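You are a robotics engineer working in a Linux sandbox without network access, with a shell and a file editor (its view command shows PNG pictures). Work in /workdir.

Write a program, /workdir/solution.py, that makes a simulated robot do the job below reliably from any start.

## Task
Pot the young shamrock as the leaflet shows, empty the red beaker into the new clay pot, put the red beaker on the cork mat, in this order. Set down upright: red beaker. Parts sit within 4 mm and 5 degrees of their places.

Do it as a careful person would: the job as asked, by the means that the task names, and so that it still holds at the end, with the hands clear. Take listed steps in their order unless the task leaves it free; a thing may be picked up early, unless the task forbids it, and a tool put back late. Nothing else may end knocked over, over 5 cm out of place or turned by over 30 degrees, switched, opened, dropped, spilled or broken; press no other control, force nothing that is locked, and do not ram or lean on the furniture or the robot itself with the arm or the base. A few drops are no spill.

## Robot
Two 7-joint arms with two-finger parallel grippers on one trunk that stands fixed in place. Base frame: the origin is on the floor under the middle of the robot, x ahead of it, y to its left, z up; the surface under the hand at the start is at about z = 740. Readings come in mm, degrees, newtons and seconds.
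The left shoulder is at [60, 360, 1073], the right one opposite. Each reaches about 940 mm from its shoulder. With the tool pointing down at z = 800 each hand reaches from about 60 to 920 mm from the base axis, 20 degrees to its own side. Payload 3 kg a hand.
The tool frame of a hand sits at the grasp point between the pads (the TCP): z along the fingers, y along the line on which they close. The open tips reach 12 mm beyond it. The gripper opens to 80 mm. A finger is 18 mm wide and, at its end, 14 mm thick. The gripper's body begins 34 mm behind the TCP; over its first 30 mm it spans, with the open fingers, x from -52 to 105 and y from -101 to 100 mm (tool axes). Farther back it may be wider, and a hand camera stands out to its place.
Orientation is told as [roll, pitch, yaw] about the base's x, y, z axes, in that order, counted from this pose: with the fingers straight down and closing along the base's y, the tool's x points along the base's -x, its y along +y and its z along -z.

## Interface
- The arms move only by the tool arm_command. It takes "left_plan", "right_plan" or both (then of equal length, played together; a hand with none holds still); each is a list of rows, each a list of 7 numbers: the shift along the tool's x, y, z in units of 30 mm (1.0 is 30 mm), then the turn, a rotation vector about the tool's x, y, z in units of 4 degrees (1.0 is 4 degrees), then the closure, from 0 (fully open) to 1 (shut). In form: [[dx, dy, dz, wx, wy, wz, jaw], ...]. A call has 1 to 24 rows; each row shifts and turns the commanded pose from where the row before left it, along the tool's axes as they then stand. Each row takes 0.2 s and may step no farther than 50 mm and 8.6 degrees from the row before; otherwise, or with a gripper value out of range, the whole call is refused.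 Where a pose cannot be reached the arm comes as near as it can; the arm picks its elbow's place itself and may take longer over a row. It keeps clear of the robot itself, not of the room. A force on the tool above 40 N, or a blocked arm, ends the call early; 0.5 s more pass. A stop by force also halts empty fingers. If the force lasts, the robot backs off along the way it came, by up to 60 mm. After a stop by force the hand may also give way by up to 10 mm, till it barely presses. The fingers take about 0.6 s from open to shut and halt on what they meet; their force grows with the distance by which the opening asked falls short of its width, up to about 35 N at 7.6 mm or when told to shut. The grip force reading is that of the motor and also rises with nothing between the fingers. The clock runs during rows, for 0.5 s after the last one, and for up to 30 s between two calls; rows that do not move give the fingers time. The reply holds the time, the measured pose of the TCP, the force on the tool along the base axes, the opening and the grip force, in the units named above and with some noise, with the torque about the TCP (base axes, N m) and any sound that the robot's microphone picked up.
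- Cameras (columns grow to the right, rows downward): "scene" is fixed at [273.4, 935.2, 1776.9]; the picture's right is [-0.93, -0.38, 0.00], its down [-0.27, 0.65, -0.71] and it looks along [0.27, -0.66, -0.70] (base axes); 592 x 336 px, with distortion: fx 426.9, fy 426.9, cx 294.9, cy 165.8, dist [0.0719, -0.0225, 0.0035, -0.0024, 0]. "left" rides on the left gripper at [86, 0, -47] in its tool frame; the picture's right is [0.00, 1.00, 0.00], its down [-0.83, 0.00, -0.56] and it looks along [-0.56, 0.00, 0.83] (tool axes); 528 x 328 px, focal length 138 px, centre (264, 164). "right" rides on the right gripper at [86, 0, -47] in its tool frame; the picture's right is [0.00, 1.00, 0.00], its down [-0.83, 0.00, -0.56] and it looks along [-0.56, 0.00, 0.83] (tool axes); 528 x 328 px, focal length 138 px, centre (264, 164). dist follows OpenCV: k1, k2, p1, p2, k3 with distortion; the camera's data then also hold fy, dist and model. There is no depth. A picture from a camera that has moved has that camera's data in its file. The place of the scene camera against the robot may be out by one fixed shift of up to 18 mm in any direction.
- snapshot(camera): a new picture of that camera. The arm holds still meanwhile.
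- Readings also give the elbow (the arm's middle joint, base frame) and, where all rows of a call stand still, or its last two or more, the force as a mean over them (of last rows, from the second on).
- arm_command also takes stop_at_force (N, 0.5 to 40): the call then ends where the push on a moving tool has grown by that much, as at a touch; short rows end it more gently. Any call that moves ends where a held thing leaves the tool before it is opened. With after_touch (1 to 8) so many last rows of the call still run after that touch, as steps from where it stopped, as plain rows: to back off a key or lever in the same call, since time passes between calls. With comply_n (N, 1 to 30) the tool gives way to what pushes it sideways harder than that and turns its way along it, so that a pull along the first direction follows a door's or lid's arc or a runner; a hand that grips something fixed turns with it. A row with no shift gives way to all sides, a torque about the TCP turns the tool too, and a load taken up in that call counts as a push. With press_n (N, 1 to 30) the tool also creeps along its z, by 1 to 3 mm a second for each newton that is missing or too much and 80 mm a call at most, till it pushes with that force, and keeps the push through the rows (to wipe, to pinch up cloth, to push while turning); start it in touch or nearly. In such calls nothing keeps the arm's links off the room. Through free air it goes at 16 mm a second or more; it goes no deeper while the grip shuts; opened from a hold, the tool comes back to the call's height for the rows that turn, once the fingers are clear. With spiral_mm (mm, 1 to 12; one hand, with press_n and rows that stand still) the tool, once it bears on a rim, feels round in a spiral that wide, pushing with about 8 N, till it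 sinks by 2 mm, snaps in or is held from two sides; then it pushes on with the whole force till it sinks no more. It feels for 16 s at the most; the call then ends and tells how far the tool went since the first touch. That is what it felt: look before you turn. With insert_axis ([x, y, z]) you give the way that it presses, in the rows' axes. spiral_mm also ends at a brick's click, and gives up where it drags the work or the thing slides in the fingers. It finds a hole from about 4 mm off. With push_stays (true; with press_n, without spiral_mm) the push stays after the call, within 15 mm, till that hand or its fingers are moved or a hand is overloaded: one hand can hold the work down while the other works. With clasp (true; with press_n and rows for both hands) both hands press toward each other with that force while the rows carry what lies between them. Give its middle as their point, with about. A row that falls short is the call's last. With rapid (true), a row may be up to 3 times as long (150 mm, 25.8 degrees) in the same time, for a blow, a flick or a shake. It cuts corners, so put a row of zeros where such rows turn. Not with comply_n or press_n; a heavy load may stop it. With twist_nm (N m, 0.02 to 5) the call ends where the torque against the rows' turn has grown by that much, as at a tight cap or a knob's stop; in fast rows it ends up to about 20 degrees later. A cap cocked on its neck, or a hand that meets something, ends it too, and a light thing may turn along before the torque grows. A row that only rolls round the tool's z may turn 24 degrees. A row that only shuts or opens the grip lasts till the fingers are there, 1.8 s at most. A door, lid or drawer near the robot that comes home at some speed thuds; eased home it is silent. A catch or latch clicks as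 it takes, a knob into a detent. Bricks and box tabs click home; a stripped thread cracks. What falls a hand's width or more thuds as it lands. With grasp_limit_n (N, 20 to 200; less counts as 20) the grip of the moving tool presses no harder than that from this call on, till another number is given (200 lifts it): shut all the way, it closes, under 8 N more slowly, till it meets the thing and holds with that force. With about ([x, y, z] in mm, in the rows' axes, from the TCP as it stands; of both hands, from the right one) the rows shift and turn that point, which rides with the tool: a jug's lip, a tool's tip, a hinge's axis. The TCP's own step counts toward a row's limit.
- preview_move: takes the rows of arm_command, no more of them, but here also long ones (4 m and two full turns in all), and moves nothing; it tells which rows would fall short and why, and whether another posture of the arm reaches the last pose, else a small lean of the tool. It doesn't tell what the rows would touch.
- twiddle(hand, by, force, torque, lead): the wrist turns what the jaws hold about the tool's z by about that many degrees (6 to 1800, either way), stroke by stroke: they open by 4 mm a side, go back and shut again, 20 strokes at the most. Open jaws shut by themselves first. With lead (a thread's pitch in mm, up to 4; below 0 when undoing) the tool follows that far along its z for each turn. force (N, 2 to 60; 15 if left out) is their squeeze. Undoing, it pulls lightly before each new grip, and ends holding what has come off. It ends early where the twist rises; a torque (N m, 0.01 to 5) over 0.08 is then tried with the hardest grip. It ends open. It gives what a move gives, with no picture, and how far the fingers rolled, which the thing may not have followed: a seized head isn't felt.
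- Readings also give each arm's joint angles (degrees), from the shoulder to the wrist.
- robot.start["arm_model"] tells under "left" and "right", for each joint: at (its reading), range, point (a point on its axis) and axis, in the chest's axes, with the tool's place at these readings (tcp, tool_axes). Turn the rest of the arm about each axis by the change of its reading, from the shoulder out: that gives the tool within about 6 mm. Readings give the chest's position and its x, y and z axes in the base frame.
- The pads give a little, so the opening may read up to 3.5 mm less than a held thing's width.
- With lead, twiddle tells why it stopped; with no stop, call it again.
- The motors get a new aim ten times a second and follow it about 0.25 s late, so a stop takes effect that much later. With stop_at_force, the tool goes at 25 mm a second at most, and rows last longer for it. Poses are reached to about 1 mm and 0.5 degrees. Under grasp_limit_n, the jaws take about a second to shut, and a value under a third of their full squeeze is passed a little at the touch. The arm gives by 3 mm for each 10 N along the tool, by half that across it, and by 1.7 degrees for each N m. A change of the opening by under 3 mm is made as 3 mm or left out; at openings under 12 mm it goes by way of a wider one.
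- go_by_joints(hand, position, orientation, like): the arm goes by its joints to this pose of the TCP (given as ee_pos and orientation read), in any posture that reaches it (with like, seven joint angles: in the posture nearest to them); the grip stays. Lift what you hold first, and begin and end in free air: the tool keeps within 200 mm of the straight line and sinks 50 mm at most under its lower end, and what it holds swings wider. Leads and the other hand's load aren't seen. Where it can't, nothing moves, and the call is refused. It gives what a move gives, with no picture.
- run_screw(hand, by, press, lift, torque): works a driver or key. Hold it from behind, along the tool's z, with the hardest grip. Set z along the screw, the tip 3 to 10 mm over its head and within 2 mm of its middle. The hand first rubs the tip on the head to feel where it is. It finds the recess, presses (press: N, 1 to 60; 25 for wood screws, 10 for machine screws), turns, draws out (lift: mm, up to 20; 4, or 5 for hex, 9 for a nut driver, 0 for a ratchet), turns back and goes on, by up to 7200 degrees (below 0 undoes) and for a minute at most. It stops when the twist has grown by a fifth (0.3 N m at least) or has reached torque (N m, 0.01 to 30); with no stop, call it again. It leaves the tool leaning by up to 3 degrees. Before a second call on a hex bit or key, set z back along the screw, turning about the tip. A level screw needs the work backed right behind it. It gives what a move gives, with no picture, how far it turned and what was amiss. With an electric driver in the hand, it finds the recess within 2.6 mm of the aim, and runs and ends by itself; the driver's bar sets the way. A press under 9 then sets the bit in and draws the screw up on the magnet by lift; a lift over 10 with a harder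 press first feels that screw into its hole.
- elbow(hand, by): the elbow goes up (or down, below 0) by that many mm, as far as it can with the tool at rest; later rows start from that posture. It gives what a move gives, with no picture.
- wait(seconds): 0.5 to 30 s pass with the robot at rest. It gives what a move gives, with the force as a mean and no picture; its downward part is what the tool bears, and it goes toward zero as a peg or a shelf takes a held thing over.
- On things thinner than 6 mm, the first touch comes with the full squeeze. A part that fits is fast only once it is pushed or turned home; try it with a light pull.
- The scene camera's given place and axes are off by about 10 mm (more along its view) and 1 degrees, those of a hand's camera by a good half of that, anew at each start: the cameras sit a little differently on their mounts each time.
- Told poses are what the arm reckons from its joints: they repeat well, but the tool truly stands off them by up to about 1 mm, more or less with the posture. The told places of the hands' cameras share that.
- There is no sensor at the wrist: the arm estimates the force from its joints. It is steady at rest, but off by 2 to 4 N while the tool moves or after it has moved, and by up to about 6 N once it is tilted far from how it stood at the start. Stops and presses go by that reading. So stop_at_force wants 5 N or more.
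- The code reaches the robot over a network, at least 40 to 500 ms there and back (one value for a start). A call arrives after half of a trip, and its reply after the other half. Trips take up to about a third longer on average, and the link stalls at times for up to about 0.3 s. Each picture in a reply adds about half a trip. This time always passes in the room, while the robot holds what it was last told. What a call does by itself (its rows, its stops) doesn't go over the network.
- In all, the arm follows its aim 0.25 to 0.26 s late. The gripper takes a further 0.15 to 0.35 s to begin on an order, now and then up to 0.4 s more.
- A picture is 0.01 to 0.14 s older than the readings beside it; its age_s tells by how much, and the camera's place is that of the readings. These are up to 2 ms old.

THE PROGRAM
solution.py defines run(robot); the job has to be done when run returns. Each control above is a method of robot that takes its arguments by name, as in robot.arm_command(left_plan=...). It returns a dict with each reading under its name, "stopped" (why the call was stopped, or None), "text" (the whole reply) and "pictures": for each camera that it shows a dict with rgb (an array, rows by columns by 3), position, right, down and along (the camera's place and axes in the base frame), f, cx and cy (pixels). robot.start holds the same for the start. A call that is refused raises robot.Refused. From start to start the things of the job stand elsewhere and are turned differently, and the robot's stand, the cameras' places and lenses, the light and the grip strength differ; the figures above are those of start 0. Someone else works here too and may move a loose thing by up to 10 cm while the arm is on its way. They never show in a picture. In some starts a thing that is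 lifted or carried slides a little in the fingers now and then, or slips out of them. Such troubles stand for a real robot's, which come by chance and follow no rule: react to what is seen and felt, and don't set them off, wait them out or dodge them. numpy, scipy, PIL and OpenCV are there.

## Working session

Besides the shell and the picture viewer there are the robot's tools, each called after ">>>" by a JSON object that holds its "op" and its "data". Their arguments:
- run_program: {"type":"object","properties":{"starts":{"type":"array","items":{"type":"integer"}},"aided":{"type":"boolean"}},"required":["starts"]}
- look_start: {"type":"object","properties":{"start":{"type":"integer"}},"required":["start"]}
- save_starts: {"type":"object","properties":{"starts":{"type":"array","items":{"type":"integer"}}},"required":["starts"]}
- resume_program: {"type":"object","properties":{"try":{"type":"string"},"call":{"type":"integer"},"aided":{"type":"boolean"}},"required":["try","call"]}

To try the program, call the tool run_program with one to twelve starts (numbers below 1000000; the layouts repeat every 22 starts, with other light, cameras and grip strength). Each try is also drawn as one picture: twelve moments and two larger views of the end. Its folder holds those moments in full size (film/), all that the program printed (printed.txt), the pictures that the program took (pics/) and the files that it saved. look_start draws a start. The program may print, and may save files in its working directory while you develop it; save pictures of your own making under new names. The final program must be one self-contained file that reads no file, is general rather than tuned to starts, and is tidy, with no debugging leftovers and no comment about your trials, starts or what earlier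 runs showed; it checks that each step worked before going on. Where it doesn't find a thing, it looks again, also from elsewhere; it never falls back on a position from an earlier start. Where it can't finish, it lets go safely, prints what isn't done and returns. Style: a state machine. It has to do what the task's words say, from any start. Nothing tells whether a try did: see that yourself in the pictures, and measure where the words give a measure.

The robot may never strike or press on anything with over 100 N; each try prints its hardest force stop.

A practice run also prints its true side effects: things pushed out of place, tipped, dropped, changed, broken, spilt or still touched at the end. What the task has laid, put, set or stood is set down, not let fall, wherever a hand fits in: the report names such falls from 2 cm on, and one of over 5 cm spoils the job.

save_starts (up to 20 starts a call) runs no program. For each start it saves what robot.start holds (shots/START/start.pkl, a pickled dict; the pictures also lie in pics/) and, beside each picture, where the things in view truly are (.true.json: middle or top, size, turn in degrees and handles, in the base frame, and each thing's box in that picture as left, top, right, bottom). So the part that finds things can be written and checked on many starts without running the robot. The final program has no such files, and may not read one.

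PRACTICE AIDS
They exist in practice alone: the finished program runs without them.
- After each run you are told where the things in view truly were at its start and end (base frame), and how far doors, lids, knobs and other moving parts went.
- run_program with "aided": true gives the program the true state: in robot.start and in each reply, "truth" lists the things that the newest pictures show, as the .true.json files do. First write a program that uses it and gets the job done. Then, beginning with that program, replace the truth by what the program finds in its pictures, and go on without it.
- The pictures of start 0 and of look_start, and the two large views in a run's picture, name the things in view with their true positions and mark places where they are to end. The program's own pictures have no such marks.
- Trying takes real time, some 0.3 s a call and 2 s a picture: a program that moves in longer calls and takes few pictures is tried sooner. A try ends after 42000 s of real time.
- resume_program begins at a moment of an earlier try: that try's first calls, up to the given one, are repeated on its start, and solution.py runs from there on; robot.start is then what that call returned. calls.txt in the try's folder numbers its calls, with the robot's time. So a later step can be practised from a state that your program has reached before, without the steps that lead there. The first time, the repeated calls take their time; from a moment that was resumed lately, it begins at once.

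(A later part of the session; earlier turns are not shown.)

```bash
cd /workdir && wc -l src/* && cat src/50_job.py
```

```text
  106 src/00_head.py
  137 src/10_shapes.py
  183 src/20_arm.py
  393 src/30_eyes.py
  414 src/40_planner.py
  562 src/50_job.py
 1795 total
# --------------------------------------------------------------------------------------------------------- job

STEPS = ("saucer", "pot", "drainage disc", "coir disc", "shamrock", "label", "soil", "soil", "beaker")

# What each part is aimed at while it is carried. The beaker hides its goals, so it goes by the last look at them.
BEARERS = {"saucer": ["stand"], "pot": ["stand", "saucer"], "drainage disc": ["stand", "pot"],
           "coir disc": ["stand", "pot"], "shamrock": ["stand", "pot"], "label": ["stand"], "soil": [], "beaker": []}

# How far a thing may sit from its place, how near those are brought that can be corrected, and in how many tries.
TOLERANCE, NEARLY, PATIENCE = 4.0, 20.0, 6
AIMS = {"saucer": 2.0, "pot": 2.2, "drainage disc": 2.5, "coir disc": 2.2, "shamrock": 2.0, "label": 2.5}

# How far off its place a disc is that lies in the pot, but leaves no room for a nudge between itself and the wall.
CRAMPED = (8.0, 50.0)

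# The soil is poured from the robot's side, and shoves the upper parts in the pot away from it.
SHOVE = np.array([0.8, 0.0, 0.0])

# Where the left camera surveys the table from, with the hand's azimuth and lean; the right one mirrors it.
SURVEY = (((570, 330, 1080), 0, -8), ((700, 400, 1050), -80, -15), ((600, 60, 1080), -15, -15),
          ((720, -10, 1040), 75, -10), ((550, 200, 1010), -25, 12))
PARKED = (430.0, 480.0, 1120.0)
LANDMARKS = ("saucer", "pot", "beaker", "stand", "mat")
TALL = ("saucer", "pot", "shamrock", "label", "beaker")

# The tool's axes that an empty hand may choose from.
STANCES = [leaning(azimuth, lean) for azimuth in range(0, 360, 20) for lean in (-28, -14, 0, 14)]

# Where the label's stem feels for its slot, along and across it.
DABS = ((0, 0), (0, 1.8), (0, -1.8), (0, 3.6), (0, -3.6), (2.5, 0), (-2.5, 0))

# The force that counts as a touch, and the darkness of soil.
TOUCH, SOIL = 7.0, 0.967


class Stuck(Exception):
    """The job cannot go on."""


class Job:
    """The state machine. Each state is a method that returns the next state."""

    def __init__(self, robot):
        self.robot, self.readings = robot, dict(robot.start)
        self.arms = [Arm(robot, side, self.readings) for side in ("left", "right")]
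        self.cameras = {arm: Camera() for arm in self.arms}
        self.world, self.ground, self.doubted = World(), None, set()
        self.todo, self.flaws = list(STEPS), []
        self.tries, self.alarms, self.stumbles, self.pours = Counter(), Counter(), 0, []
        self.arm = self.name = self.transfer = self.asides = self.held = self.delivery = None

    def run(self):
        state = self.survey
        try:
            while state:
                state = state()
        except (Stuck, self.robot.Refused) as reason:
            print("Stopped:", reason)
            self.give_up()
        for arm in self.arms:
            self.park(arm)
        for line in self.flaws + [step + ": not done" for step in dict.fromkeys(self.todo)]:
            print(line)

    # States

    def survey(self):
        """Look over the table with both hands, calibrate their cameras and find every thing."""
        views = self.sweep()
        for camera in self.cameras.values():
            camera.white = learn_white([view for view in views if view.camera is camera])
        for name in LANDMARKS:
            self.world[name] = search(name, views, self.world, margin=12)[0]
        fit(views, self.world, dict.fromkeys(LANDMARKS, RESTING), (8, 6, 4, 3, 2, 1.5), tuple(self.cameras.values()))
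        missing = [name for name in [*SEARCHES, "drainage disc"] if name != "block" and not self.find(name, views)]
        for name in missing:
            self.world.pop(name, None)
        for name in missing:
            if name != "leaflet" and not self.seek(name):
                raise Stuck("cannot find the " + name)
        turns = [self.world["stand"] @ upright(yaw=yaw) for yaw in (0, 180)]
        self.world["stand"] = max(turns, key=lambda pose: darkness(views, self.world, apply(pose, SLOT[None])))
        self.ground = cv2.convexHull(np.vstack([apply(pose, SHAPES[name].skin)[:, :2]
                                                for name, pose in self.world.items()]).astype(np.float32))
        if not self.examine("shamrock"):
            self.doubted.add("shamrock")
        return self.locate

    def locate(self):
        """Find again whatever is not where it was thought to be; what bears other things comes first."""
        for name in sorted(self.doubted, key=list(SHAPES).index):
            if not (name in DISCS and self.examine(name, "stand") or self.seek(name)):
                raise Stuck("cannot find the " + name)
        self.doubted.clear()
        return self.judge

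    def judge(self):
        """A step is done when its thing has been seen in its place; one that is nearly there is tried again."""
        step, miss = self.todo[0], self.miss()
        final = miss < NEARLY and self.tries[step] >= PATIENCE
        if miss < (TOLERANCE if final else AIMS.get(step, TOLERANCE)):
            self.todo.pop(0)
        elif final:
            self.flaws.append("%s: %.0f mm off its place" % (self.todo.pop(0), miss))
        return self.choose if self.todo else None

    def choose(self):
        """Plan the next transfer: the next step itself, or one that makes room for it."""
        step = self.todo[0]
        self.tries[step] += 1
        if self.tries[step] > 2 * PATIENCE:
            raise Stuck("too many tries at the " + step)
        if step == "saucer" and self.miss() < NEARLY:
            return self.press
        name, goals = self.task()
        loose = [thing for thing in reversed(self.todo) if thing not in ("soil", "label")]
        awkward = step == "saucer" and self.tries[step] < PATIENCE and not self.workable()
        cramped = step in DISCS and CRAMPED[0] < self.miss() < CRAMPED[1]
        self.transfer = (awkward and plan_stand(self.arms, self.world, self.ground)
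                         or cramped and plan_dump(self.arms, self.world, self.ground)
                         or plan_step(self.arms, name, goals, self.world, self.ground, loose))
        if not self.transfer:
            if self.miss() > NEARLY:
                raise Stuck("no way to handle the " + step)
            self.tries[step] = PATIENCE
            return self.judge
        self.arm, self.name = self.transfer.arm, self.transfer.name
        self.asides = None if self.transfer.goals is goals else self.transfer.goals
        self.world[self.name] = self.transfer.start
        return self.approach

    def approach(self):
        """Bring the open jaws round the thing by stages, looking at each whether it is still there."""
        arm, name, grip = self.arm, self.name, self.transfer.grip
        before, opening = backed(grip, STANDOFF), HANDLING[name].gap
        rise = max(0.0, SHAPES[name].height + 12 - apply(before, gripper_points(opening))[:, 2].min())
        stages = densified([shifted(before, UP * rise), before, grip][int(rise < 5):], step=30)
        if not self.travel(arm, self.world[name] @ stages[0], self.transfer.joints, opening):
            return self.recover
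        for stage in [*stages[1:], grip]:
            view = self.look(arm)
            self.watch(view)
            if (self.doubted or not self.confirm(name, view, faint=stage is grip)
                    or not arm.follow([self.world[name] @ stage], step=10, stop_at_force=TOUCH)):
                return self.recover
        return self.grasp

    def grasp(self):
        """Close the jaws and lift; their opening and the camera tell whether the thing is held."""
        arm, handling = self.arm, HANDLING[self.name]
        arm.set_jaws(0, grasp_limit_n=handling.squeeze)
        if not handling.widths[0] < arm.opening < handling.widths[1]:
            return self.recover
        self.held, self.stumbles = inverse(arm.pose) @ self.world[self.name], 0
        if arm.follow([shifted(arm.pose, UP * 24)], step=8) and self.weigh_up(self.look(arm)):
            return self.carry
        return self.recover

    def carry(self):
        """Take the thing to just above its goal, and correct that by sight until both agree."""
        arm, name = self.arm, self.name
        bearers = BEARERS[self.todo[0]] if self.asides is None else ["block"] * (name == "label")
        for looks in range(6):
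            if self.todo[0] == "soil" and self.asides is None and self.slid():
                return self.divert
            start = arm.pose @ self.held
            goals = self.task()[1] if self.asides is None else self.asides
            self.delivery = plan_delivery(arm, name, start, goals, self.world)
            if not self.delivery:
                return self.divert
            if not arm.follow(self.delivery.path @ inverse(self.held), step=25, turn=5):
                return self.recover
            end = self.delivery.path[-1]
            distance, angle = apart(start, shifted(end, UP * (start - end)[2, 3]))
            if looks == 5 or looks and distance < 2.5 and angle < 2:
                uses = {"label": self.nudge, "pot": self.dump, "beaker": self.pour}
                return self.set_down if goals.shape[1] == 1 else uses[name]
            view = self.look(arm)
            if not self.weigh_up(view):
                return self.recover
            if not all(self.confirm(bearer, view) for bearer in bearers):
                if not self.seek(bearers[0]):
                    self.doubted.add(bearers[0])
                    return self.divert
                if "block" in bearers or name == "saucer" and not self.workable():
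                    return self.divert

    def divert(self):
        """Head for a free spot: the thing has served its turn, or this grip will not do for its goal."""
        self.stumbles += 1
        if self.stumbles > 6:
            raise Stuck("nowhere to put the " + self.name)
        self.asides = self.free_places()
        return self.carry

    def press(self):
        """Jiggle the saucer home with the fingertips. One that is wedged aslant looks shifted toward its high side."""
        saucer = self.world["saucer"]
        above = place_of(saucer) + 34 * heading(bearing(place_of(saucer - self.seat()))) + UP * 22
        if self.go_to(np.array([backed(frame(above, axes), 12) for axes in STANCES]), opening=4):
            self.arm.follow([shifted(self.arm.pose, UP * -24)], step=1.5, stop_at_force=TOUCH)
            self.arm.follow([shifted(self.arm.pose, UP * -10)], step=0.7, shake=4.0)
            self.arm.follow([shifted(self.arm.pose, UP * STANDOFF)], step=10)
        self.name, self.asides = "saucer", None
        self.tries["saucer"] += PATIENCE // 2
        return self.check

    def nudge(self):
        """Lower the label's stem behind a disc, push, and draw back the same way."""
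        arm = self.arm
        above, behind, home = np.array([self.delivery.path[-1], *self.delivery.goal]) @ inverse(self.held)
        if arm.follow([behind], step=5, stop_at_force=TOUCH):
            arm.follow([home], step=1)
            arm.follow([behind], step=2)
        self.doubted.add(self.todo[0])
        return self.divert if arm.follow([above], step=10) else self.recover

    def dump(self):
        """Shake the discs out of the pot onto the table, and start afresh from the pot."""
        tools = self.delivery.goal @ inverse(self.held)
        dumped = self.arm.follow(tools[:-2], step=15, turn=4) and self.arm.follow(tools[-2:], linger=10, shake=4.0)
        for disc in DISCS[:DISCS.index(self.todo[0]) + 1]:
            self.world[disc] = upright(*place_of(self.delivery.goal[0])[:2], TABLE)
            self.doubted.add(disc)
        self.todo, self.asides = list(STEPS[STEPS.index("pot"):]), None
        return self.carry if dumped else self.recover

    def pour(self):
        """Tip the beaker slowly, shaking it, with its lip between the leaves and the rim, and right it again."""
        def move(poses, **options):
            return self.arm.follow(poses @ inverse(self.held), **options)

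        goal, first = self.delivery.goal, len(LEAD_IN)
        legs = goal[first + 1:HALF + 1 if self.todo[1] == "soil" else None].reshape(-1, LEG, 4, 4)
        poured = (move(goal[:first], step=15, turn=4) and move(goal[first:first + 1], step=5, turn=1.5)
                  and all(self.weigh_up(self.look(self.arm)) and move(leg, linger=3.6, shake=4.5) for leg in legs))
        if poured:
            self.robot.wait(seconds=1.0)
            self.todo.pop(0)
            self.pours.append(goal)
        reached = np.argmin([apart(self.arm.pose @ self.held, pose)[1] for pose in goal])
        # The way back needs only one pass along the rim. An empty beaker takes it higher up, clear of the heap.
        swept = STAGES[reached::-1, 3] < 1
        back = goal[reached::-1][~swept | np.logical_and.accumulate(swept)]
        rise = 0 if self.todo[0] == "soil" else 40
        if move(shifted(back, UP * rise), step=10, turn=3.5) and self.weigh_up(self.look(self.arm)) and poured:
            return self.carry
        return self.recover

    def set_down(self):
        """Lower the thing until it rests, let go and draw back."""
        arm, name, goal = self.arm, self.name, self.delivery.goal[0]
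        level = (self.seat() if self.asides is None else self.asides[0, 0])[2, 3]
        overshoot = 1.5 * (goal[2, 3] < level + 1 and name != "shamrock")
        tool = goal @ inverse(self.held)
        aim = self.feel_for_slot(tool) if name == "label" else tool
        if aim is not None:
            arm.follow([shifted(aim, UP * -overshoot)], step=5, stop_at_force=TOUCH)
        if not self.holding():
            return self.recover
        if (arm.pose - tool)[2, 3] > 4 and self.stumbles < 6:
            self.stumbles += 1
            arm.follow([shifted(arm.pose, UP * 20)], step=10)
            return self.carry
        self.world[name] = upright(*place_of(goal)[:2], level, yaw_of(goal))
        self.release()
        return self.check

    def check(self):
        """Measure where the thing has come to rest. The floor of the beaker shows red if the soil is out."""
        bearers = [] if self.asides is not None else ["mat" if self.name == "beaker" else "stand"]
        views = self.examine(self.name, *bearers)
        if not views:
            self.doubted.add(self.name)
        elif self.todo == ["beaker"] and darkness(views, self.world, apply(self.world["beaker"], ring(12, 6))) > SOIL:
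            if len(self.pours) < 3:
                self.todo.insert(0, "soil")
            else:
                self.flaws.append("soil: some seems to be left in the beaker")
        return self.locate

    def recover(self):
        """A move was cut short. With the thing still in hand, find another way; else draw back and look again."""
        if self.holding():
            self.stumbles += 1
            if self.stumbles < 6:
                return self.carry if self.stumbles < 3 else self.divert
        self.let_go()
        self.doubted.add(self.name)
        return self.locate

    # What the states share: goals

    def seat(self):
        """The place of the thing of the present step; a part of the stack also keeps near to the one below it."""
        step = self.todo[0]
        if step not in SEATS:
            return shifted(self.world["mat"], UP * SHAPES["mat"].height)
        seat = shifted(self.world["stand"] @ SEATS[step], -SHOVE * (step in ("coir disc", "shamrock")))
        below = seat if step in ("saucer", "label") else self.world[STEPS[STEPS.index(step) - 1]]
        return shifted(seat, place_of(below - seat) * (1, 1, 0) / 3)

    def stack(self):
        """The stand and the parts that it bears, from the bottom up."""
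        return ["stand"] + [part for part, seat in SEATS.items()
                            if part in self.world and apart(self.world[part], self.world["stand"] @ seat)[0] < NEARLY]

    def workable(self):
        return workable(self.arms, self.world, self.world["stand"])

    def miss(self):
        """How far the thing of the present step is from its place."""
        step = self.todo[0]
        return np.inf if step == "soil" else np.linalg.norm(place_of(self.world[step] - self.seat()))

    def task(self):
        """The thing to take in hand for the present step, and its goals."""
        step = self.todo[0]
        if step == "soil":
            return "beaker", pourings(self.world, *self.pours[-1:])
        if step in DISCS and self.miss() < NEARLY:
            return "label", nudgings(step, self.world[step], self.seat())
        return step, seatings(step, self.seat())

    def free_places(self):
        """The goals of putting the held thing aside; the label stands only in its block."""
        if self.name == "label":
            return placings("label", shifted(self.world["block"], UP * LABEL_RISE))
        world = self.world.moved(self.name, self.arm.pose @ self.held)
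        return np.concatenate([spins(frame(spot))[:, None]
                               for spot in spread_spots([self.arm], self.name, world, self.ground, False)])

    # Looking

    def look(self, arm):
        picture = self.robot.snapshot(camera=arm.side)["pictures"][arm.side]
        load = World({self.name: arm.pose @ self.held} if self.held is not None and arm is self.arm else {})
        return View(picture, self.cameras[arm], arm.pose, arm.opening, load)

    def sweep(self):
        """Pictures of the whole table."""
        views = []
        for arm in self.arms:
            for eye, azimuth, lean in SURVEY:
                axes = leaning(azimuth * arm.outward, lean)
                tool = frame(np.multiply(eye, (1, arm.outward, 1)) - axes @ LENS, axes)
                self.travel(arm, tool, arm.chain.solve(tool[None])[0][0])
                views.append(self.look(arm))
        return views

    def look_from(self, eye, target):
        """A picture from a given place, as a list that is empty if no hand gets there."""
        tools = [frame(eye - axes @ LENS, axes) for axes in STANCES if (axes @ GAZE) @ unit(target - eye) > 0.925]
        return [self.look(self.arm)] if self.go_to(np.array(tools)) else []

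    def find(self, name, views, region=TABLE_REGION, base=TABLE):
        """Search the views for a thing that stands at some height. True if it is found."""
        if name == "drainage disc":
            result = fit_holes(views, region, base)
            found = result.support > 0.65
        else:
            pose, score = search(name, views, self.world, LEAFLET_REGION if name == "leaflet" else region, base)
            pose = shifted(pose, UP * LABEL_RISE * (name == "label" and base == TABLE))
            result = fit(views, self.world.moved(name, pose), {name: RESTING})[name]
            found = score > 0.3 and (result.support > SURE or name in ("shamrock", "leaflet"))
        if found:
            self.note(name, result.pose)
        return found

    def note(self, name, pose):
        """Enter a thing's new pose, and take along what it bears or belongs to."""
        if name in ("stand", "block") and name in self.world:
            pose = pose @ upright(yaw=180 * (abs(wrapped(yaw_of(pose) - yaw_of(self.world[name]))) > 90))
        if name in ROUND and name in self.world:
            pose = pose @ upright(yaw=yaw_of(self.world[name]) - yaw_of(pose))
        if name in self.world and "stand" in self.world and name in (stack := self.stack()):
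            change = pose @ inverse(self.world[name])
            self.world.update({part: change @ self.world[part] for part in stack[stack.index(name):]})
        if name == "label" and (name not in self.world or apart(self.world[name], self.world["block"])[0] < 10):
            self.world["block"] = shifted(pose, UP * -LABEL_RISE)
        self.world[name] = pose

    def confirm(self, name, view, faint=False):
        """False if a view shows that a thing is not where it is thought to be; else its pose is refined."""
        result = measure(name, view, self.world.without(*view.load))
        if result.count < FEW or name == "shamrock" and result.pose[2, 3] > TABLE + 20:
            return True
        near = np.linalg.norm(place_of(result.pose - self.world[name])) < 7
        if near and result.support > (0.7 if name == "stand" else SURE):
            # Seen at a slant, holes tell too little of their distance to go by.
            self.note(name, self.world[name] if name == "drainage disc" else result.pose)
            return True
        return near and faint and result.support > GONE or not self.alarm(name)

    def alarm(self, name):
        """Whether to heed a view that misses a thing: one found again and again in one step is just hard to see."""
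        self.alarms[self.todo[0], name] += 1
        return self.alarms[self.todo[0], name] <= 2

    def watch(self, view):
        """Doubt the tall things on the table that a view shows to be gone."""
        for name in set(TALL) - set(self.stack()) - {self.name}:
            if np.linalg.norm(place_of(self.world[name]) - view.eye) < 400:
                result = fit_leaves(view, self.world) if name == "shamrock" else measure(name, view, self.world)
                if result.count >= FEW and result.support < GONE and self.alarm(name):
                    self.doubted.add(name)

    def examine(self, name, *bearers):
        """Measure a thing, and those that bear it, from close above; the list of views is empty if it is not there."""
        foot = place_of(self.world[name])
        eye = foot + UP * (FOLIAGE_EYE if name == "shamrock" else SHAPES[name].height + 190)
        for view in self.look_from(eye - 130 * self.world[name][:3, 1] * (name == "label"), foot):
            self.watch(view)
            self.doubted.update(bearer for bearer in bearers if not self.confirm(bearer, view))
            result = (fit_foliage(view, self.world[name]) if name == "shamrock"
                      else measure(name, view, self.world, RESTING))
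            if result.support > SURE:
                self.note(name, result.pose)
                return [view]
        return []

    def seek(self, name):
        """Look for a thing round its last place, then all over the table. True if it is found."""
        def found(views, region, base=TABLE):
            return views and self.find(name, views, region, base) and (name != "shamrock" or self.examine(name))

        if name in self.world:
            views = []
            for side in (1, -1):
                views += self.look_round(place_of(self.world[name]), side)
                result = measure(name, views[-1], self.world) if views and name != "shamrock" else None
                if result and result.count >= FEW and result.support > 0.75:
                    # A glance past a load is too coarse for small corrections.
                    if self.held is None or np.linalg.norm(place_of(result.pose - self.world[name])) > 5:
                        self.note(name, result.pose)
                    return True
            last = self.world[name]
            if (last[2, 3] > TABLE + 3 and found(views, surroundings(last, 140), last[2, 3])
                    or found(views, surroundings(last, 240))):
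                return True
        return self.held is None and (found(views := self.sweep(), TABLE_REGION) or self.seek_tumbled(name, views))

    def seek_tumbled(self, name, views):
        """Look closely at the likeliest place of a round thing that does not stand level. True if it is found."""
        if name not in ROUND:
            return False
        place = place_of(fit_holes(views, TABLE_REGION, TABLE).pose if name == "drainage disc"
                         else search(name, views, World())[0])
        views = self.look_round(place, 1) + self.look_round(place, -1)
        result = views and fit_tumbled(name, views, self.world, place)
        if result and result.support > SURE:
            self.world[name] = result.pose
        return result and result.support > SURE

    def look_round(self, target, side):
        """A picture of a place from one side, as a list that is empty if no hand gets there."""
        if self.held is None:
            return self.look_from(target + (-130, 70 * side, 320), target)
        arm = self.arm
        delivery = plan_peek(arm, self.name, arm.pose @ self.held, target, side, self.world)
        return [self.look(arm)] if delivery and arm.follow(delivery.path @ inverse(self.held)) else []

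    def weigh_up(self, view):
        """Measure how the thing sits in the hand. False if it is not there."""
        name, handling = self.name, HANDLING[self.name]
        if not self.holding():
            return False
        # The shamrock hangs loosely, and stands up on its foot again when it is let go.
        pivot = view.load[name] if name == "shamrock" else view.tool
        result = fit_brim(view) if name == "beaker" else measure(name, view, view.load, handling.play, pivot)
        # The label may be seen at so flat an angle that only a clear slide tells more than the grip does.
        if result.support > SURE and (name != "label" or apart(result.pose, view.load[name])[0] > 3):
            standing = upright(*place_of(result.pose), yaw_of(view.load[name]))
            self.held = inverse(view.tool) @ (standing if name == "shamrock" else result.pose)
        return True

    def slid(self):
        """Whether the thing has moved far from where it was gripped."""
        return apart(self.held, inverse(self.transfer.grip))[0] > 4

    # Moving

    def go_to(self, tools, opening=80):
        """Take either empty hand to one of some poses. True if one got there."""
        for arm in sorted(self.arms, key=lambda arm: (arm is not self.arm, -arm.outward * tools[0, 1, 3])):
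            choice = plan_pose(arm, tools, opening, self.world)
            if choice and self.travel(arm, *choice, opening):
                return True
        return False

    def travel(self, arm, tool, joints, opening=80):
        """Take an empty hand to a pose, straight if that is free and else from above. True if it got there."""
        for other in self.arms:
            if other is not arm:
                self.park(other)
        self.arm, arm.closure = arm, 1 - opening / 80
        way = densified([arm.pose, tool])
        posture = passable(arm, arm.joints, way, self.world)
        if (posture is None or posture_change(posture, joints) > 0.8
                or self.world.clearance(way, gripper_points(80), 40.0).min() < 25):
            high = aloft(tool)
            arm.follow([aloft(arm.pose)])
            posture = passable(arm, joints, [tool, high], World())
            if posture is None or not arm.swing(high, posture):
                return False
            return arm.follow([shifted(tool, UP * min(90, (high - tool)[2, 3]))]) and arm.follow(
                [tool], step=8, stop_at_force=TOUCH)
        return arm.follow([tool], step=45, turn=8)

    def feel_for_slot(self, tool):
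        """Dab the label's stem round its slot. The tool's goal, moved over to where the stem went in; or None."""
        arm = self.arm
        for dab in DABS:
            aim = shifted(tool, self.delivery.goal[0, :3, :2] @ dab)
            arm.follow([shifted(aim, UP * 18)], step=5)
            arm.follow([shifted(aim, UP * 8)], step=1.5, stop_at_force=TOUCH - 1)
            if not self.holding() or (arm.pose - tool)[2, 3] < 11:
                return shifted(tool, place_of(arm.pose - tool) * (1, 1, 0))
            arm.follow([shifted(arm.pose, UP * 5)], step=5)
        return None

    def park(self, arm):
        tool = frame(np.multiply(PARKED, (1, arm.outward, 1)), POINTING_DOWN)
        if apart(arm.pose, tool)[0] > 20:
            arm.follow([aloft(arm.pose)])
            arm.swing(tool, arm.chain.solve(tool[None])[0][0])

    def release(self):
        """Open the jaws and draw back."""
        for opening in HANDLING[self.name].release if self.arm.closure == 1 else ():
            self.arm.set_jaws(opening)
        self.held = None
        self.arm.follow([backed(self.arm.pose, STANDOFF)], step=10)

    def let_go(self):
        """Lower whatever is still held until it rests or the open hand would fit no deeper, and release it."""
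        arm, name = self.arm, self.name
        if self.held is not None:
            load = arm.pose @ self.held
            self.world[name] = self.world.settled(name, load)
            if self.holding():
                way = densified([arm.pose, shifted(arm.pose, UP * (self.world[name] - load)[2, 3])], step=3)
                gaps = self.world.without(name).clearance(way, gripper_points(HANDLING[name].release[-1]))
                arm.follow([way[np.append(gaps[1:] < 1, True).argmax()]], step=5, stop_at_force=TOUCH)
        self.release()

    def holding(self):
        return (self.held is not None and not self.arm.slipped
                and self.arm.opening > HANDLING[self.name].widths[0] - 2)

    def give_up(self):
        """Put whatever is still held down on a free spot."""
        if self.holding():
            load = self.arm.pose @ self.held
            delivery = plan_delivery(self.arm, self.name, load, self.free_places(), self.world)
            if delivery:
                self.arm.follow(delivery.path @ inverse(self.held))
            self.let_go()


def run(robot):
    Job(robot).run()
```

```bash
cd /workdir && cat src/30_eyes.py
```

```text
# ------------------------------------------------------------------------------------------------------ vision

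# Spans of hue, saturation and brightness, all from logarithms of the colour against that of the table top.
ANY = (-999.0, 999.0)
COLOURS = {
    "stand": ((20, 42), (0.17, 0.45), (-2.2, -0.35)),
    "wood": ((10, 55), (0.07, 0.6), ANY),
    "saucer": ((174, 200), (0.17, 9.0), ANY),
    "glaze": ((150, 215), (0.06, 9.0), ANY),
    "pot": ((21, 37), (0.38, 9.0), ANY),
    "lit clay": ((15, 42), (0.22, 9.0), (-0.45, 9.0)),
    "drainage disc": ((28, 80), (0.027, 0.13), (-1.3, 9.0)),
    "pale": (ANY, (-1.0, 0.25), (-1.3, 9.0)),
    "coir disc": ((39, 52), (0.42, 0.85), ANY),
    "shamrock": (ANY, (-1.0, 0.25), (-9.0, -0.7)),
    "black": (ANY, ANY, (-9.0, -2.2)),
    "leaves": ((108, 150), (0.2, 9.0), ANY),
    "label": ((71, 92), (0.45, 9.0), ANY),
    "block": ((38, 57), (0.18, 0.46), (-2.0, -0.38)),
    "beaker": ((0, 19), (0.36, 9.0), ANY),
    "mat": ((50, 63), (0.29, 0.5), (-0.8, 0.3)),
    "leaflet": (ANY, (-1.0, 0.3), (-0.3, 9.0)),
}

# What tells the inside of an outline from the outside, where that is not just the thing's colour against white.
TONES = {"stand": {"wood": 1}, "saucer": {"glaze": 1}, "pot": {"pot": 1, "lit clay": 1, "leaflet": -0.5},
         "drainage disc": {"drainage disc": 0.5, "pale": 0.5},
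         "shamrock": {"shamrock": 1, "black": 1, "leaves": 1, "leaflet": -0.5}}

# How each thing is searched for: the colour and height of slices through it, and the turns to try.
SEARCHES = {
    "saucer": ([("saucer", 25)], [0]),
    "pot": ([("pot", 10), ("pot", 45), ("pot", 84)], [0]),
    "beaker": ([("beaker", 10), ("beaker", 70), ("beaker", 135)], [0]),
    "stand": ([("stand", 20)], range(0, 180, 5)),
    "mat": ([("mat", 5)], range(0, 90, 5)),
    "shamrock": ([("shamrock", 8), ("leaves", 80), ("leaves", 100)], [0]),
    "label": ([("label", 22), ("label", 40)], range(-180, 0, 8)),
    "leaflet": ([("leaflet", 130), ("leaflet", 180), ("leaflet", 230)], range(-114, -65, 3)),
    "coir disc": ([("coir disc", 12)], [0]),
    "block": ([("block", 21)], range(0, 180, 8)),
}
TABLE_REGION = ((500.0, 1130.0), (-660.0, 660.0))
LEAFLET_REGION = ((840.0, 1200.0), (-660.0, 660.0))

# How far a fit may shift and turn a pose along and about its own axes.
RESTING = (20.0, 20.0, 0.0, 0.0, 0.0, 10.0)
NUDGED = (3.0, 3.0, 0.0, 0.0, 0.0, 1.0)
TUMBLED = (20.0, 20.0, 20.0, 20.0, 20.0, 0.0)
MOUNTED = (4.0, 4.0, 8.0, 0.6, 0.6, 0.6)

# How many pixels from an outline its edges are looked for, round by round.
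NEAR = (6, 4, 2, 1.5)
FAR = (14, 9, *NEAR)
WIDE = (32, 22, *FAR)

# The radius of the shamrock's leaves as seen from straight above, all the way round from its x axis.
FOLIAGE = (43.1, 43.4, 46.0, 49.2, 44.6, 36.5, 39.9, 44.7, 44.6, 46.8, 49.2, 47.0, 42.3, 37.9, 41.2, 41.6, 42.9, 44.0,
           46.4, 43.3, 39.9, 41.7, 42.3, 43.6, 46.8, 47.5, 44.5, 37.7, 38.1, 42.9, 42.4, 43.5, 45.0, 48.4, 40.5, 40.4)

# Heights above the shamrock's foot: of its lowest leaf, of its widest part, and of the camera that looks down on it.
LOWEST_LEAF, FOLIAGE_HEIGHT, FOLIAGE_EYE = 38.0, 80.0, 240.0

# The holes in the drainage disc, and the height at which the beaker's brim shows from just above it.
HOLES = np.vstack([ring(0, 0, 1), ring(16, 0, 6)])
BRIM = 140.6

# A measured pose, the share of what was looked at that bears it out, and how many points of it were in sight.
Fit = namedtuple("Fit", "pose support count")
SURE, GONE, FEW = 0.55, 0.3, 40

# How near to a camera an edge is still of use, and the weight of a fit's first guess against the edges.
NEAREST, PRIOR = 30.0, 10.0


class Camera:
    """What has been learnt about a hand camera: its true seat on the mount, and the colour it gives the table."""

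    def __init__(self):
        self.mount, self.white = np.eye(4), None


class View:
    """One picture of a hand camera."""

    def __init__(self, picture, camera, tool, opening, load=None):
        self.rgb, self.camera, self.tool, self.opening = picture["rgb"].astype(np.float32), camera, tool, opening
        self.load = load or World()
        self.told = frame(apply(tool, LENS[None])[0], np.column_stack([picture[k] for k in ("right", "down", "along")]))
        self.focal, self.centre = picture["f"], np.array([picture["cx"], picture["cy"]]) - 0.5
        self.maps = {}

    @property
    def eye(self):
        return place_of(self.told @ self.camera.mount)

    def project(self, points, mount=None):
        """The pixels of points; those behind the camera land far outside of the picture."""
        pose = self.told @ (self.camera.mount if mount is None else mount)
        local = (points - place_of(pose)) @ pose[:3, :3]
        return np.clip(local[..., :2] / np.maximum(local[..., 2:], 1e-3) * self.focal + self.centre, -2e4, 2e4)

    def likeness(self, colour, softness=1.0):
        """How much each pixel looks like a colour, from 0 to 1."""
        if (colour, softness) not in self.maps:
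            rgb = cv2.GaussianBlur(self.rgb, (0, 0), 0.6) / self.camera.white
            red, green, blue = np.moveaxis(np.log(rgb + 0.02), -1, 0)
            hue = (np.degrees(np.arctan2(green - blue, red - green)) + 90) % 360 - 90
            features = hue, np.hypot(green - blue, red - green), np.log(rgb.mean(axis=-1) + 0.02)
            result = np.ones_like(hue)
            for feature, (low, high), soft in zip(features, COLOURS[colour], (5.0, 0.008 + 0.12 * features[1], 0.2)):
                result *= np.clip(0.5 + np.minimum(feature - low, high - feature) / (soft * softness), 0.0, 1.0)
            self.maps[colour, softness] = result.astype(np.float32)
        return self.maps[colour, softness]

    def unhidden(self, margin, subject=None):
        """1 where the own gripper, grown by a margin, and its load, unless that is the subject, hide nothing."""
        mask = np.ones(self.rgb.shape[:2], np.float32)
        solids = [apply(self.tool, corners(np.array(box) + (-margin, margin)))
                  for box in fingers(self.opening) + [((-20, 20), (-100, 100), (-40, -34))]]
        solids += [apply(pose, SHAPES[name].skin) for name, pose in self.load.without(subject).items()]
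        for solid in solids:
            cv2.fillConvexPoly(mask, cv2.convexHull(np.rint(self.project(solid)).astype(np.int32)), 0.0)
        return mask

    @staticmethod
    def sample(image, pixels):
        return map_coordinates(image, [pixels[..., 1], pixels[..., 0]], order=1)

    def in_sight(self, points, world):
        """Whether no thing stands between each point and the camera."""
        lengths = np.minimum(np.arange(3.0, 300.0, 3.0), np.linalg.norm(self.eye - points, axis=1)[:, None])
        rays = points[:, None] + unit(self.eye - points)[:, None] * lengths[..., None]
        return world.distance(rays, 2.0, table=False).min(axis=1, initial=2.0) > 0.5

    def shown(self, points, world):
        """The pixels of those points that nothing hides."""
        pixels = self.project(points)
        return pixels[(self.sample(self.unhidden(2), pixels) > 0.99) & self.in_sight(points, world)]

    def outline(self, name, pose, world):
        """Points of a thing on its outline, as far as nothing hides them, with their pixels and outward normals."""
        unhidden = cv2.erode(self.unhidden(1.5, name), np.ones((3, 3)), borderValue=0)
        parts, polygons = [(np.zeros((0, 3)), np.zeros((0, 2)))], []
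        for hull in SHAPES[name].hulls:
            hull = hull[apply(inverse(self.told) @ pose, hull)[:, 2] > NEAREST / 3]
            if len(hull) < 4:
                continue
            pixels = self.project(apply(pose, hull)).astype(np.float32)
            loop = cv2.convexHull(pixels, returnPoints=False)[:, 0]
            loop = np.append(loop, loop[0])
            shares = np.linspace(0, 1, 32, endpoint=False)[:, None, None]
            points = (hull[loop[:-1]] * (1 - shares) + hull[loop[1:]] * shares).swapaxes(0, 1).reshape(-1, 3)
            steps = np.repeat(np.diff(pixels[loop], axis=0), len(shares), axis=0)
            track = self.project(apply(pose, points)).clip(0, unhidden.shape[::-1])
            walked = np.concatenate([[0.0], np.cumsum(np.linalg.norm(np.diff(track, axis=0), axis=1) + 1e-6)])
            marks = np.arange(0.5, walked[-1], max(1.5, walked[-1] / 250))
            points = np.column_stack([np.interp(marks, walked, axis) for axis in points.T])
            parts.append((points, unit(steps[np.searchsorted(walked, marks) - 1][:, ::-1] * (1, -1))))
            polygons.append(pixels[loop])
        points, normals = (np.vstack(column) for column in zip(*parts))
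        placed = apply(pose, points)
        pixels = self.project(placed)
        free = np.minimum(*(self.sample(unhidden, pixels + side * normals) for side in (3, -3))) > 0.99
        free &= apply(inverse(self.told), placed)[:, 2] > NEAREST
        free &= (points[:, 2] < LOWEST_LEAF) | (name != "shamrock")
        for polygon in polygons if len(polygons) > 1 else []:
            free &= np.array([cv2.pointPolygonTest(polygon, tuple(p), False) < 0 for p in pixels + normals], bool)
        free[free] = self.in_sight(placed[free], world.without(name))
        return points[free], pixels[free], normals[free]

    def edges(self, colour, pixels, normals, reach):
        """How far along each normal the colour ends, and where such an edge was found."""
        steps = np.arange(-reach - 3, reach + 3.01, 0.25)
        line = pixels[:, None] + steps[:, None] * normals[:, None]
        rgb = np.stack([self.sample(self.rgb[..., c], line) for c in range(3)], axis=-1)
        rgb = 3 * rgb - 2 * self.camera.white * np.mean(rgb / self.camera.white, axis=-1, keepdims=True)
        tones = TONES.get(colour, {colour: 1, "leaflet": -0.5})
        inner = np.minimum(1.0, sum(share * self.likeness(tone, 6) for tone, share in tones.items()))
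        like = np.cumsum(self.sample(inner, line), axis=1)
        contrast = np.linalg.norm(rgb[:, 15:-9] - rgb[:, 9:-15], axis=-1)
        ending = (like[:, 9:-15] - like[:, :-24] - like[:, 24:] + like[:, 15:-9]) / 9
        peak = np.zeros(contrast.shape, bool)
        peak[:, 1:-1] = (contrast[:, 1:-1] >= contrast[:, :-2]) & (contrast[:, 1:-1] >= contrast[:, 2:])
        score = peak * (contrast > 4) * (ending > 0.05) * ending * contrast
        score *= 1 - 0.4 * (steps[12:-12] / reach) ** 2
        best = score.argmax(axis=1).clip(1, score.shape[1] - 2)
        before, top, after = (np.take_along_axis(contrast, best[:, None] + k, axis=1)[:, 0] for k in (-1, 0, 1))
        fraction = np.clip(0.5 * (before - after) / np.minimum(before - 2 * top + after, -1e-6), -1, 1)
        return steps[best + 12] + 0.25 * fraction, score.max(axis=1, initial=0.0) > 0


def grid_of(region, cell):
    return np.stack(np.meshgrid(*(np.arange(low, high, cell) for low, high in region), indexing="ij"), axis=-1)


def raised(grid, z):
    return np.concatenate([grid, np.full(grid.shape[:-1] + (1,), float(z))], axis=-1)


def learn_white(views):
    """The table top is the commonest pale colour at the table's height."""
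    points = raised(grid_of(((540, 900), (-500, 500)), 8), TABLE).reshape(-1, 3)
    samples = []
    for view in views:
        pixels = view.project(points)
        pixels = pixels[view.sample(view.unhidden(12), pixels) > 0.99]
        samples.append(np.column_stack([view.sample(view.rgb[..., c], pixels) for c in range(3)]))
    samples = np.vstack(samples)
    white = np.median(samples, axis=0)
    for _ in range(3):
        white = np.median(samples[np.ptp(np.log((samples + 2) / white), axis=1) < 0.08], axis=0)
    return white


def search(name, views, world, region=TABLE_REGION, base=TABLE, margin=2.0):
    """The free place where slices through a thing best match its colours in the views, and how well they do."""
    slices, yaws = SEARCHES[name]
    shape, cell = SHAPES[name], 8.0 if name == "leaflet" else 3.0
    grid = grid_of(region, cell)
    half = int(shape.radius / cell) + 8
    local = grid_of([(-half * cell, (half + 0.5) * cell)] * 2, cell)
    scores = np.zeros((len(yaws),) + grid.shape[:2], np.float32)
    for colour, height in slices:
        points = raised(grid, base + height)
        total, weight = np.zeros(grid.shape[:2], np.float32), np.zeros(grid.shape[:2], np.float32)
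        for view in views:
            pixels = view.project(points).astype(np.float32)
            trust = cv2.remap(view.unhidden(margin), pixels, None, cv2.INTER_LINEAR)
            trust *= (300 / np.linalg.norm(points - view.eye, axis=-1)) ** 2
            total += trust * cv2.remap(view.likeness(colour), pixels, None, cv2.INTER_LINEAR)
            weight += trust
        plan = total / (weight + 0.05)
        for score, yaw in zip(scores, yaws):
            section = raised(local, height) @ turning(UP * yaw)
            solid = shape.distance(section) < cell * 0.6
            inside = cv2.fillConvexPoly(np.zeros(solid.shape, np.uint8), cv2.convexHull(
                cv2.findNonZero(solid.astype(np.uint8))), 1)
            gap = cv2.distanceTransform(1 - inside, cv2.DIST_L2, 3)
            around = (gap > 1.5) & (gap < 5)
            if name == "leaflet":
                # Only the ends of a board tell it from what lies before and behind it.
                around &= np.abs(section[..., 0]) > 215
                inside[np.abs(section[..., 0]) < 165] = 0
            kernel = inside / inside.sum() - 0.7 * around / around.sum()
            score += cv2.filter2D(plan, -1, kernel.astype(np.float32), borderType=cv2.BORDER_CONSTANT) / len(slices)
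    scores[:, world.without(name, "mat", "block").distance(raised(grid, base + 10), 30.0, table=False) < 8] = 0
    turn, row, column = np.unravel_index(scores.argmax(), scores.shape)
    return upright(*grid[row, column], base, yaws[turn]), float(scores.max())


def fit(views, world, freedom, reaches=NEAR, cameras=(), about=None):
    """Fit the outlines of some things, and the mounts of some cameras, to the edges in the views.

    The freedom of each thing is told along and about its own axes, or those of the frame given as about.
    """
    starts = {**{name: world[name] for name in freedom}, **{camera: camera.mount for camera in cameras}}
    spreads = {**freedom, **dict.fromkeys(cameras, MOUNTED)}
    unknowns = [(key, axis) for key in starts for axis in np.flatnonzero(spreads[key])]
    values = np.zeros(len(unknowns))

    def pose_at(key, values):
        change = np.zeros(6)
        for (owner, axis), value in zip(unknowns, values):
            if owner == key:
                change[axis] = value * spreads[key][axis]
        pivot = starts[key] if about is None else about
        return pivot @ frame(change[:3], turning(change[3:])) @ inverse(pivot) @ starts[key]

    def misses(group, values):
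        view, name, points, targets, normals = group
        mount = pose_at(view.camera, values) if view.camera in cameras else None
        return np.sum((view.project(apply(pose_at(name, values), points), mount) - targets) * normals, axis=1)

    for reach in reaches:
        groups, counts = [], dict.fromkeys(freedom, 0)
        for view, name in product(views, freedom):
            points, pixels, normals = view.outline(name, pose_at(name, values), world)
            # From very near, a millimetre is more than a pixel and counts as the unit of error.
            zoom = np.maximum(1.0, view.focal / np.linalg.norm(apply(pose_at(name, values), points) - view.eye, axis=1))
            offsets, found = view.edges(name, pixels, normals, reach * (np.median(zoom) if len(zoom) else 1.0))
            counts[name] += len(points)
            targets = pixels + offsets[:, None] * normals
            groups.append((view, name, points[found], targets[found], (normals / zoom[:, None])[found]))
        errors = np.concatenate([misses(group, values) for group in groups])
        slopes = np.column_stack([np.concatenate([
            (misses(group, values + 0.01 * nudge) - misses(group, values)) / 0.01
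            if key in (group[1], group[0].camera) else np.zeros(len(group[2])) for group in groups])
            for (key, _), nudge in zip(unknowns, np.eye(len(unknowns)))])
        step = np.zeros(len(unknowns))
        for scale in reach * np.array([1.0, 0.5, 0.3, 0.2, 0.2]):
            weighted = slopes.T / (1 + ((errors + slopes @ step) / scale) ** 2)
            step = -np.linalg.solve(weighted @ slopes + PRIOR * np.eye(len(step)), weighted @ errors + PRIOR * values)
        values += step
        for camera in cameras:
            camera.mount = pose_at(camera, values)
    close = dict.fromkeys(freedom, 0)
    for group in groups:
        close[group[1]] += int(np.sum(np.abs(misses(group, values)) < 0.9))
    return {name: Fit(pose_at(name, values), close[name] / max(counts[name], 1), counts[name]) for name in freedom}


def darkness(views, world, points):
    """How dark some points look in red, against the table, in the views that show them; 0 if none does."""
    levels = np.concatenate([view.sample(view.rgb[..., 0], view.shown(points, world)) / view.camera.white[0]
                             for view in views])
    return 1 - np.median(levels) if len(levels) else 0.0


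def fit_holes(views, region, base):
    """The drainage disc's pose from its seven holes: its colour is too like that of the table."""
    grid, patch = grid_of(region, 1.0), raised(grid_of([(-19, 20)] * 2, 1.0), 0)
    fits = []
    for view in views:
        pixels = view.project(raised(grid, base + SHAPES["drainage disc"].height)).astype(np.float32)
        plan = np.log(cv2.remap(view.rgb[..., 1], pixels, None, cv2.INTER_LINEAR) + 5)
        spread = np.sqrt(np.abs(cv2.blur(plan ** 2, (39, 39)) - cv2.blur(plan, (39, 39)) ** 2) + 1e-4)
        for yaw in range(0, 60, 6):
            holes = np.exp(-np.sum((patch[..., None, :] - apply(upright(yaw=yaw), HOLES)) ** 2, axis=-1) / 7).sum(-1)
            match = cv2.filter2D(plan, -1, (holes.mean() - holes) / (holes.std() * holes.size)) / spread
            place = np.average(grid.reshape(-1, 2), axis=0, weights=np.exp(40 * (match - match.max())).ravel())
            fits.append(Fit(upright(*place, base), float(match.max()), match.size))
    return max(fits, key=lambda each: each.support)


def fit_tumbled(name, views, world, place):
    """The pose of a round thing that leans on something near a place, or lies there on its side."""
    fits = []
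    for tilt, azimuth in product((15, 70), range(0, 360, 30)):
        skin = SHAPES[name].skin @ turning(-tilt * heading(azimuth))
        pose = frame(place - (*skin[:, :2].mean(axis=0), skin[:, 2].min()), turning(tilt * heading(azimuth)))
        fits.append(fit(views, world.moved(name, pose), {name: TUMBLED}, FAR[:2] + FAR)[name])
    return max(fits, key=lambda each: each.support * (each.count >= FEW))


def fit_foliage(view, pose):
    """The shamrock's pose from the outline of its leaves in a view from above."""
    known = np.fft.rfft(FOLIAGE)[:len(FOLIAGE) // 2] * 2 / len(FOLIAGE)
    circles = np.array([ring(radius, FOLIAGE_HEIGHT, 180) for radius in np.arange(28.25, 58.0, 0.5)])
    # This measure of green is blind to both the grey of the table and the red of the pot.
    green = view.rgb / view.camera.white @ (-0.31, 1.0, -0.69) * cv2.dilate(view.likeness("leaves"), np.ones((5, 5)))
    place = place_of(pose)
    usual = max(np.median(view.sample(green, view.project(circles[:16] + place))), 0.03)
    cover = green / np.maximum(cv2.dilate(green, np.ones((5, 5))), 0.4 * usual)
    for _ in range(6):
        covered = np.clip((view.sample(cover, view.project(circles + place)) - 0.3) / 0.4, 0.0, 1.0)
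        outline = 28 + 0.5 * np.maximum.accumulate(covered[::-1]).sum(axis=0)
        seen = np.fft.rfft(outline)[:len(known)] * 2 / len(outline)
        matches = np.fft.irfft(np.concatenate([[0, 0], (seen * known.conj())[2:]]), 360) * 180
        yaw = matches.argmax()
        offset = seen[1] - known[1] * np.exp(-1j * np.radians(yaw))
        place = place + (offset.real, -offset.imag, 0.0)
    likeness = matches.max() / (np.linalg.norm(seen[2:]) * np.linalg.norm(known[2:]) + 1e-6)
    return Fit(upright(*place, yaw), likeness ** 2 * (abs(seen[0] - known[0]) < 10), len(outline))


def fit_brim(view):
    """The held beaker's pose from how far up its far wall the red reaches: the lens is too near to see more."""
    pose, heights = view.load["beaker"], np.arange(115.0, 165.0, 0.25)
    away = bearing(view.tool[:3, 2] @ pose[:3, :3])
    wall = np.array([28.5 * heading(away + aside) for aside in range(-50, 51, 5)])[:, None] + heights[:, None] * UP
    red = view.sample(view.likeness("beaker"), view.project(apply(pose, wall)))
    # Glare and soil only ever make the wall seem lower, and a tipped beaker only slides toward its mouth.
    height = np.percentile(heights[np.cumsum(red - 0.5, axis=1).argmax(axis=1)], 75)
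    slide = np.clip(height - BRIM, -9.0 * (pose[2, 2] > 0.5), 9.0)
    return Fit(pose @ frame(UP * slide * (abs(slide) > 2)), np.mean(red[:, :20] > 0.5), len(wall))


def surroundings(pose, span):
    return [(centre - span, centre + span) for centre in place_of(pose)[:2]]


def fit_leaves(view, world):
    """How much green there is where the shamrock's leaves are thought to be."""
    pose = world["shamrock"]
    heart = view.shown(apply(pose, np.vstack([ring(30, 90, 30), ring(20, 105, 30)])), world.without("shamrock"))
    green = cv2.dilate(view.likeness("leaves"), np.ones((5, 5)))
    return Fit(pose, view.sample(green, heart).sum() / max(len(heart), 1), len(heart))


def measure(name, view, world, freedom=NUDGED, about=None):
    """The pose of a thing near the place where it is thought to be."""
    if name == "drainage disc" and name not in view.load:
        return fit_holes([view], surroundings(world[name], 30), world[name][2, 3])
    # The camera's own height is a little uncertain, so a thing may seem to float; its size tells how far it is.
    floating, best = np.maximum(freedom, (0, 0, 3, 0, 0, 0)), None
    for reaches in [NEAR] if freedom is NUDGED else [NEAR, FAR, WIDE]:
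        if not best or best.support < 0.8:
            result = fit([view], world, {name: floating}, reaches, about=about)[name]
            best = result if not best or result.support > best.support + 0.03 else best
    return best._replace(pose=shifted(best.pose, UP * (world[name] - best.pose)[2, 3] * (not freedom[2])))
```

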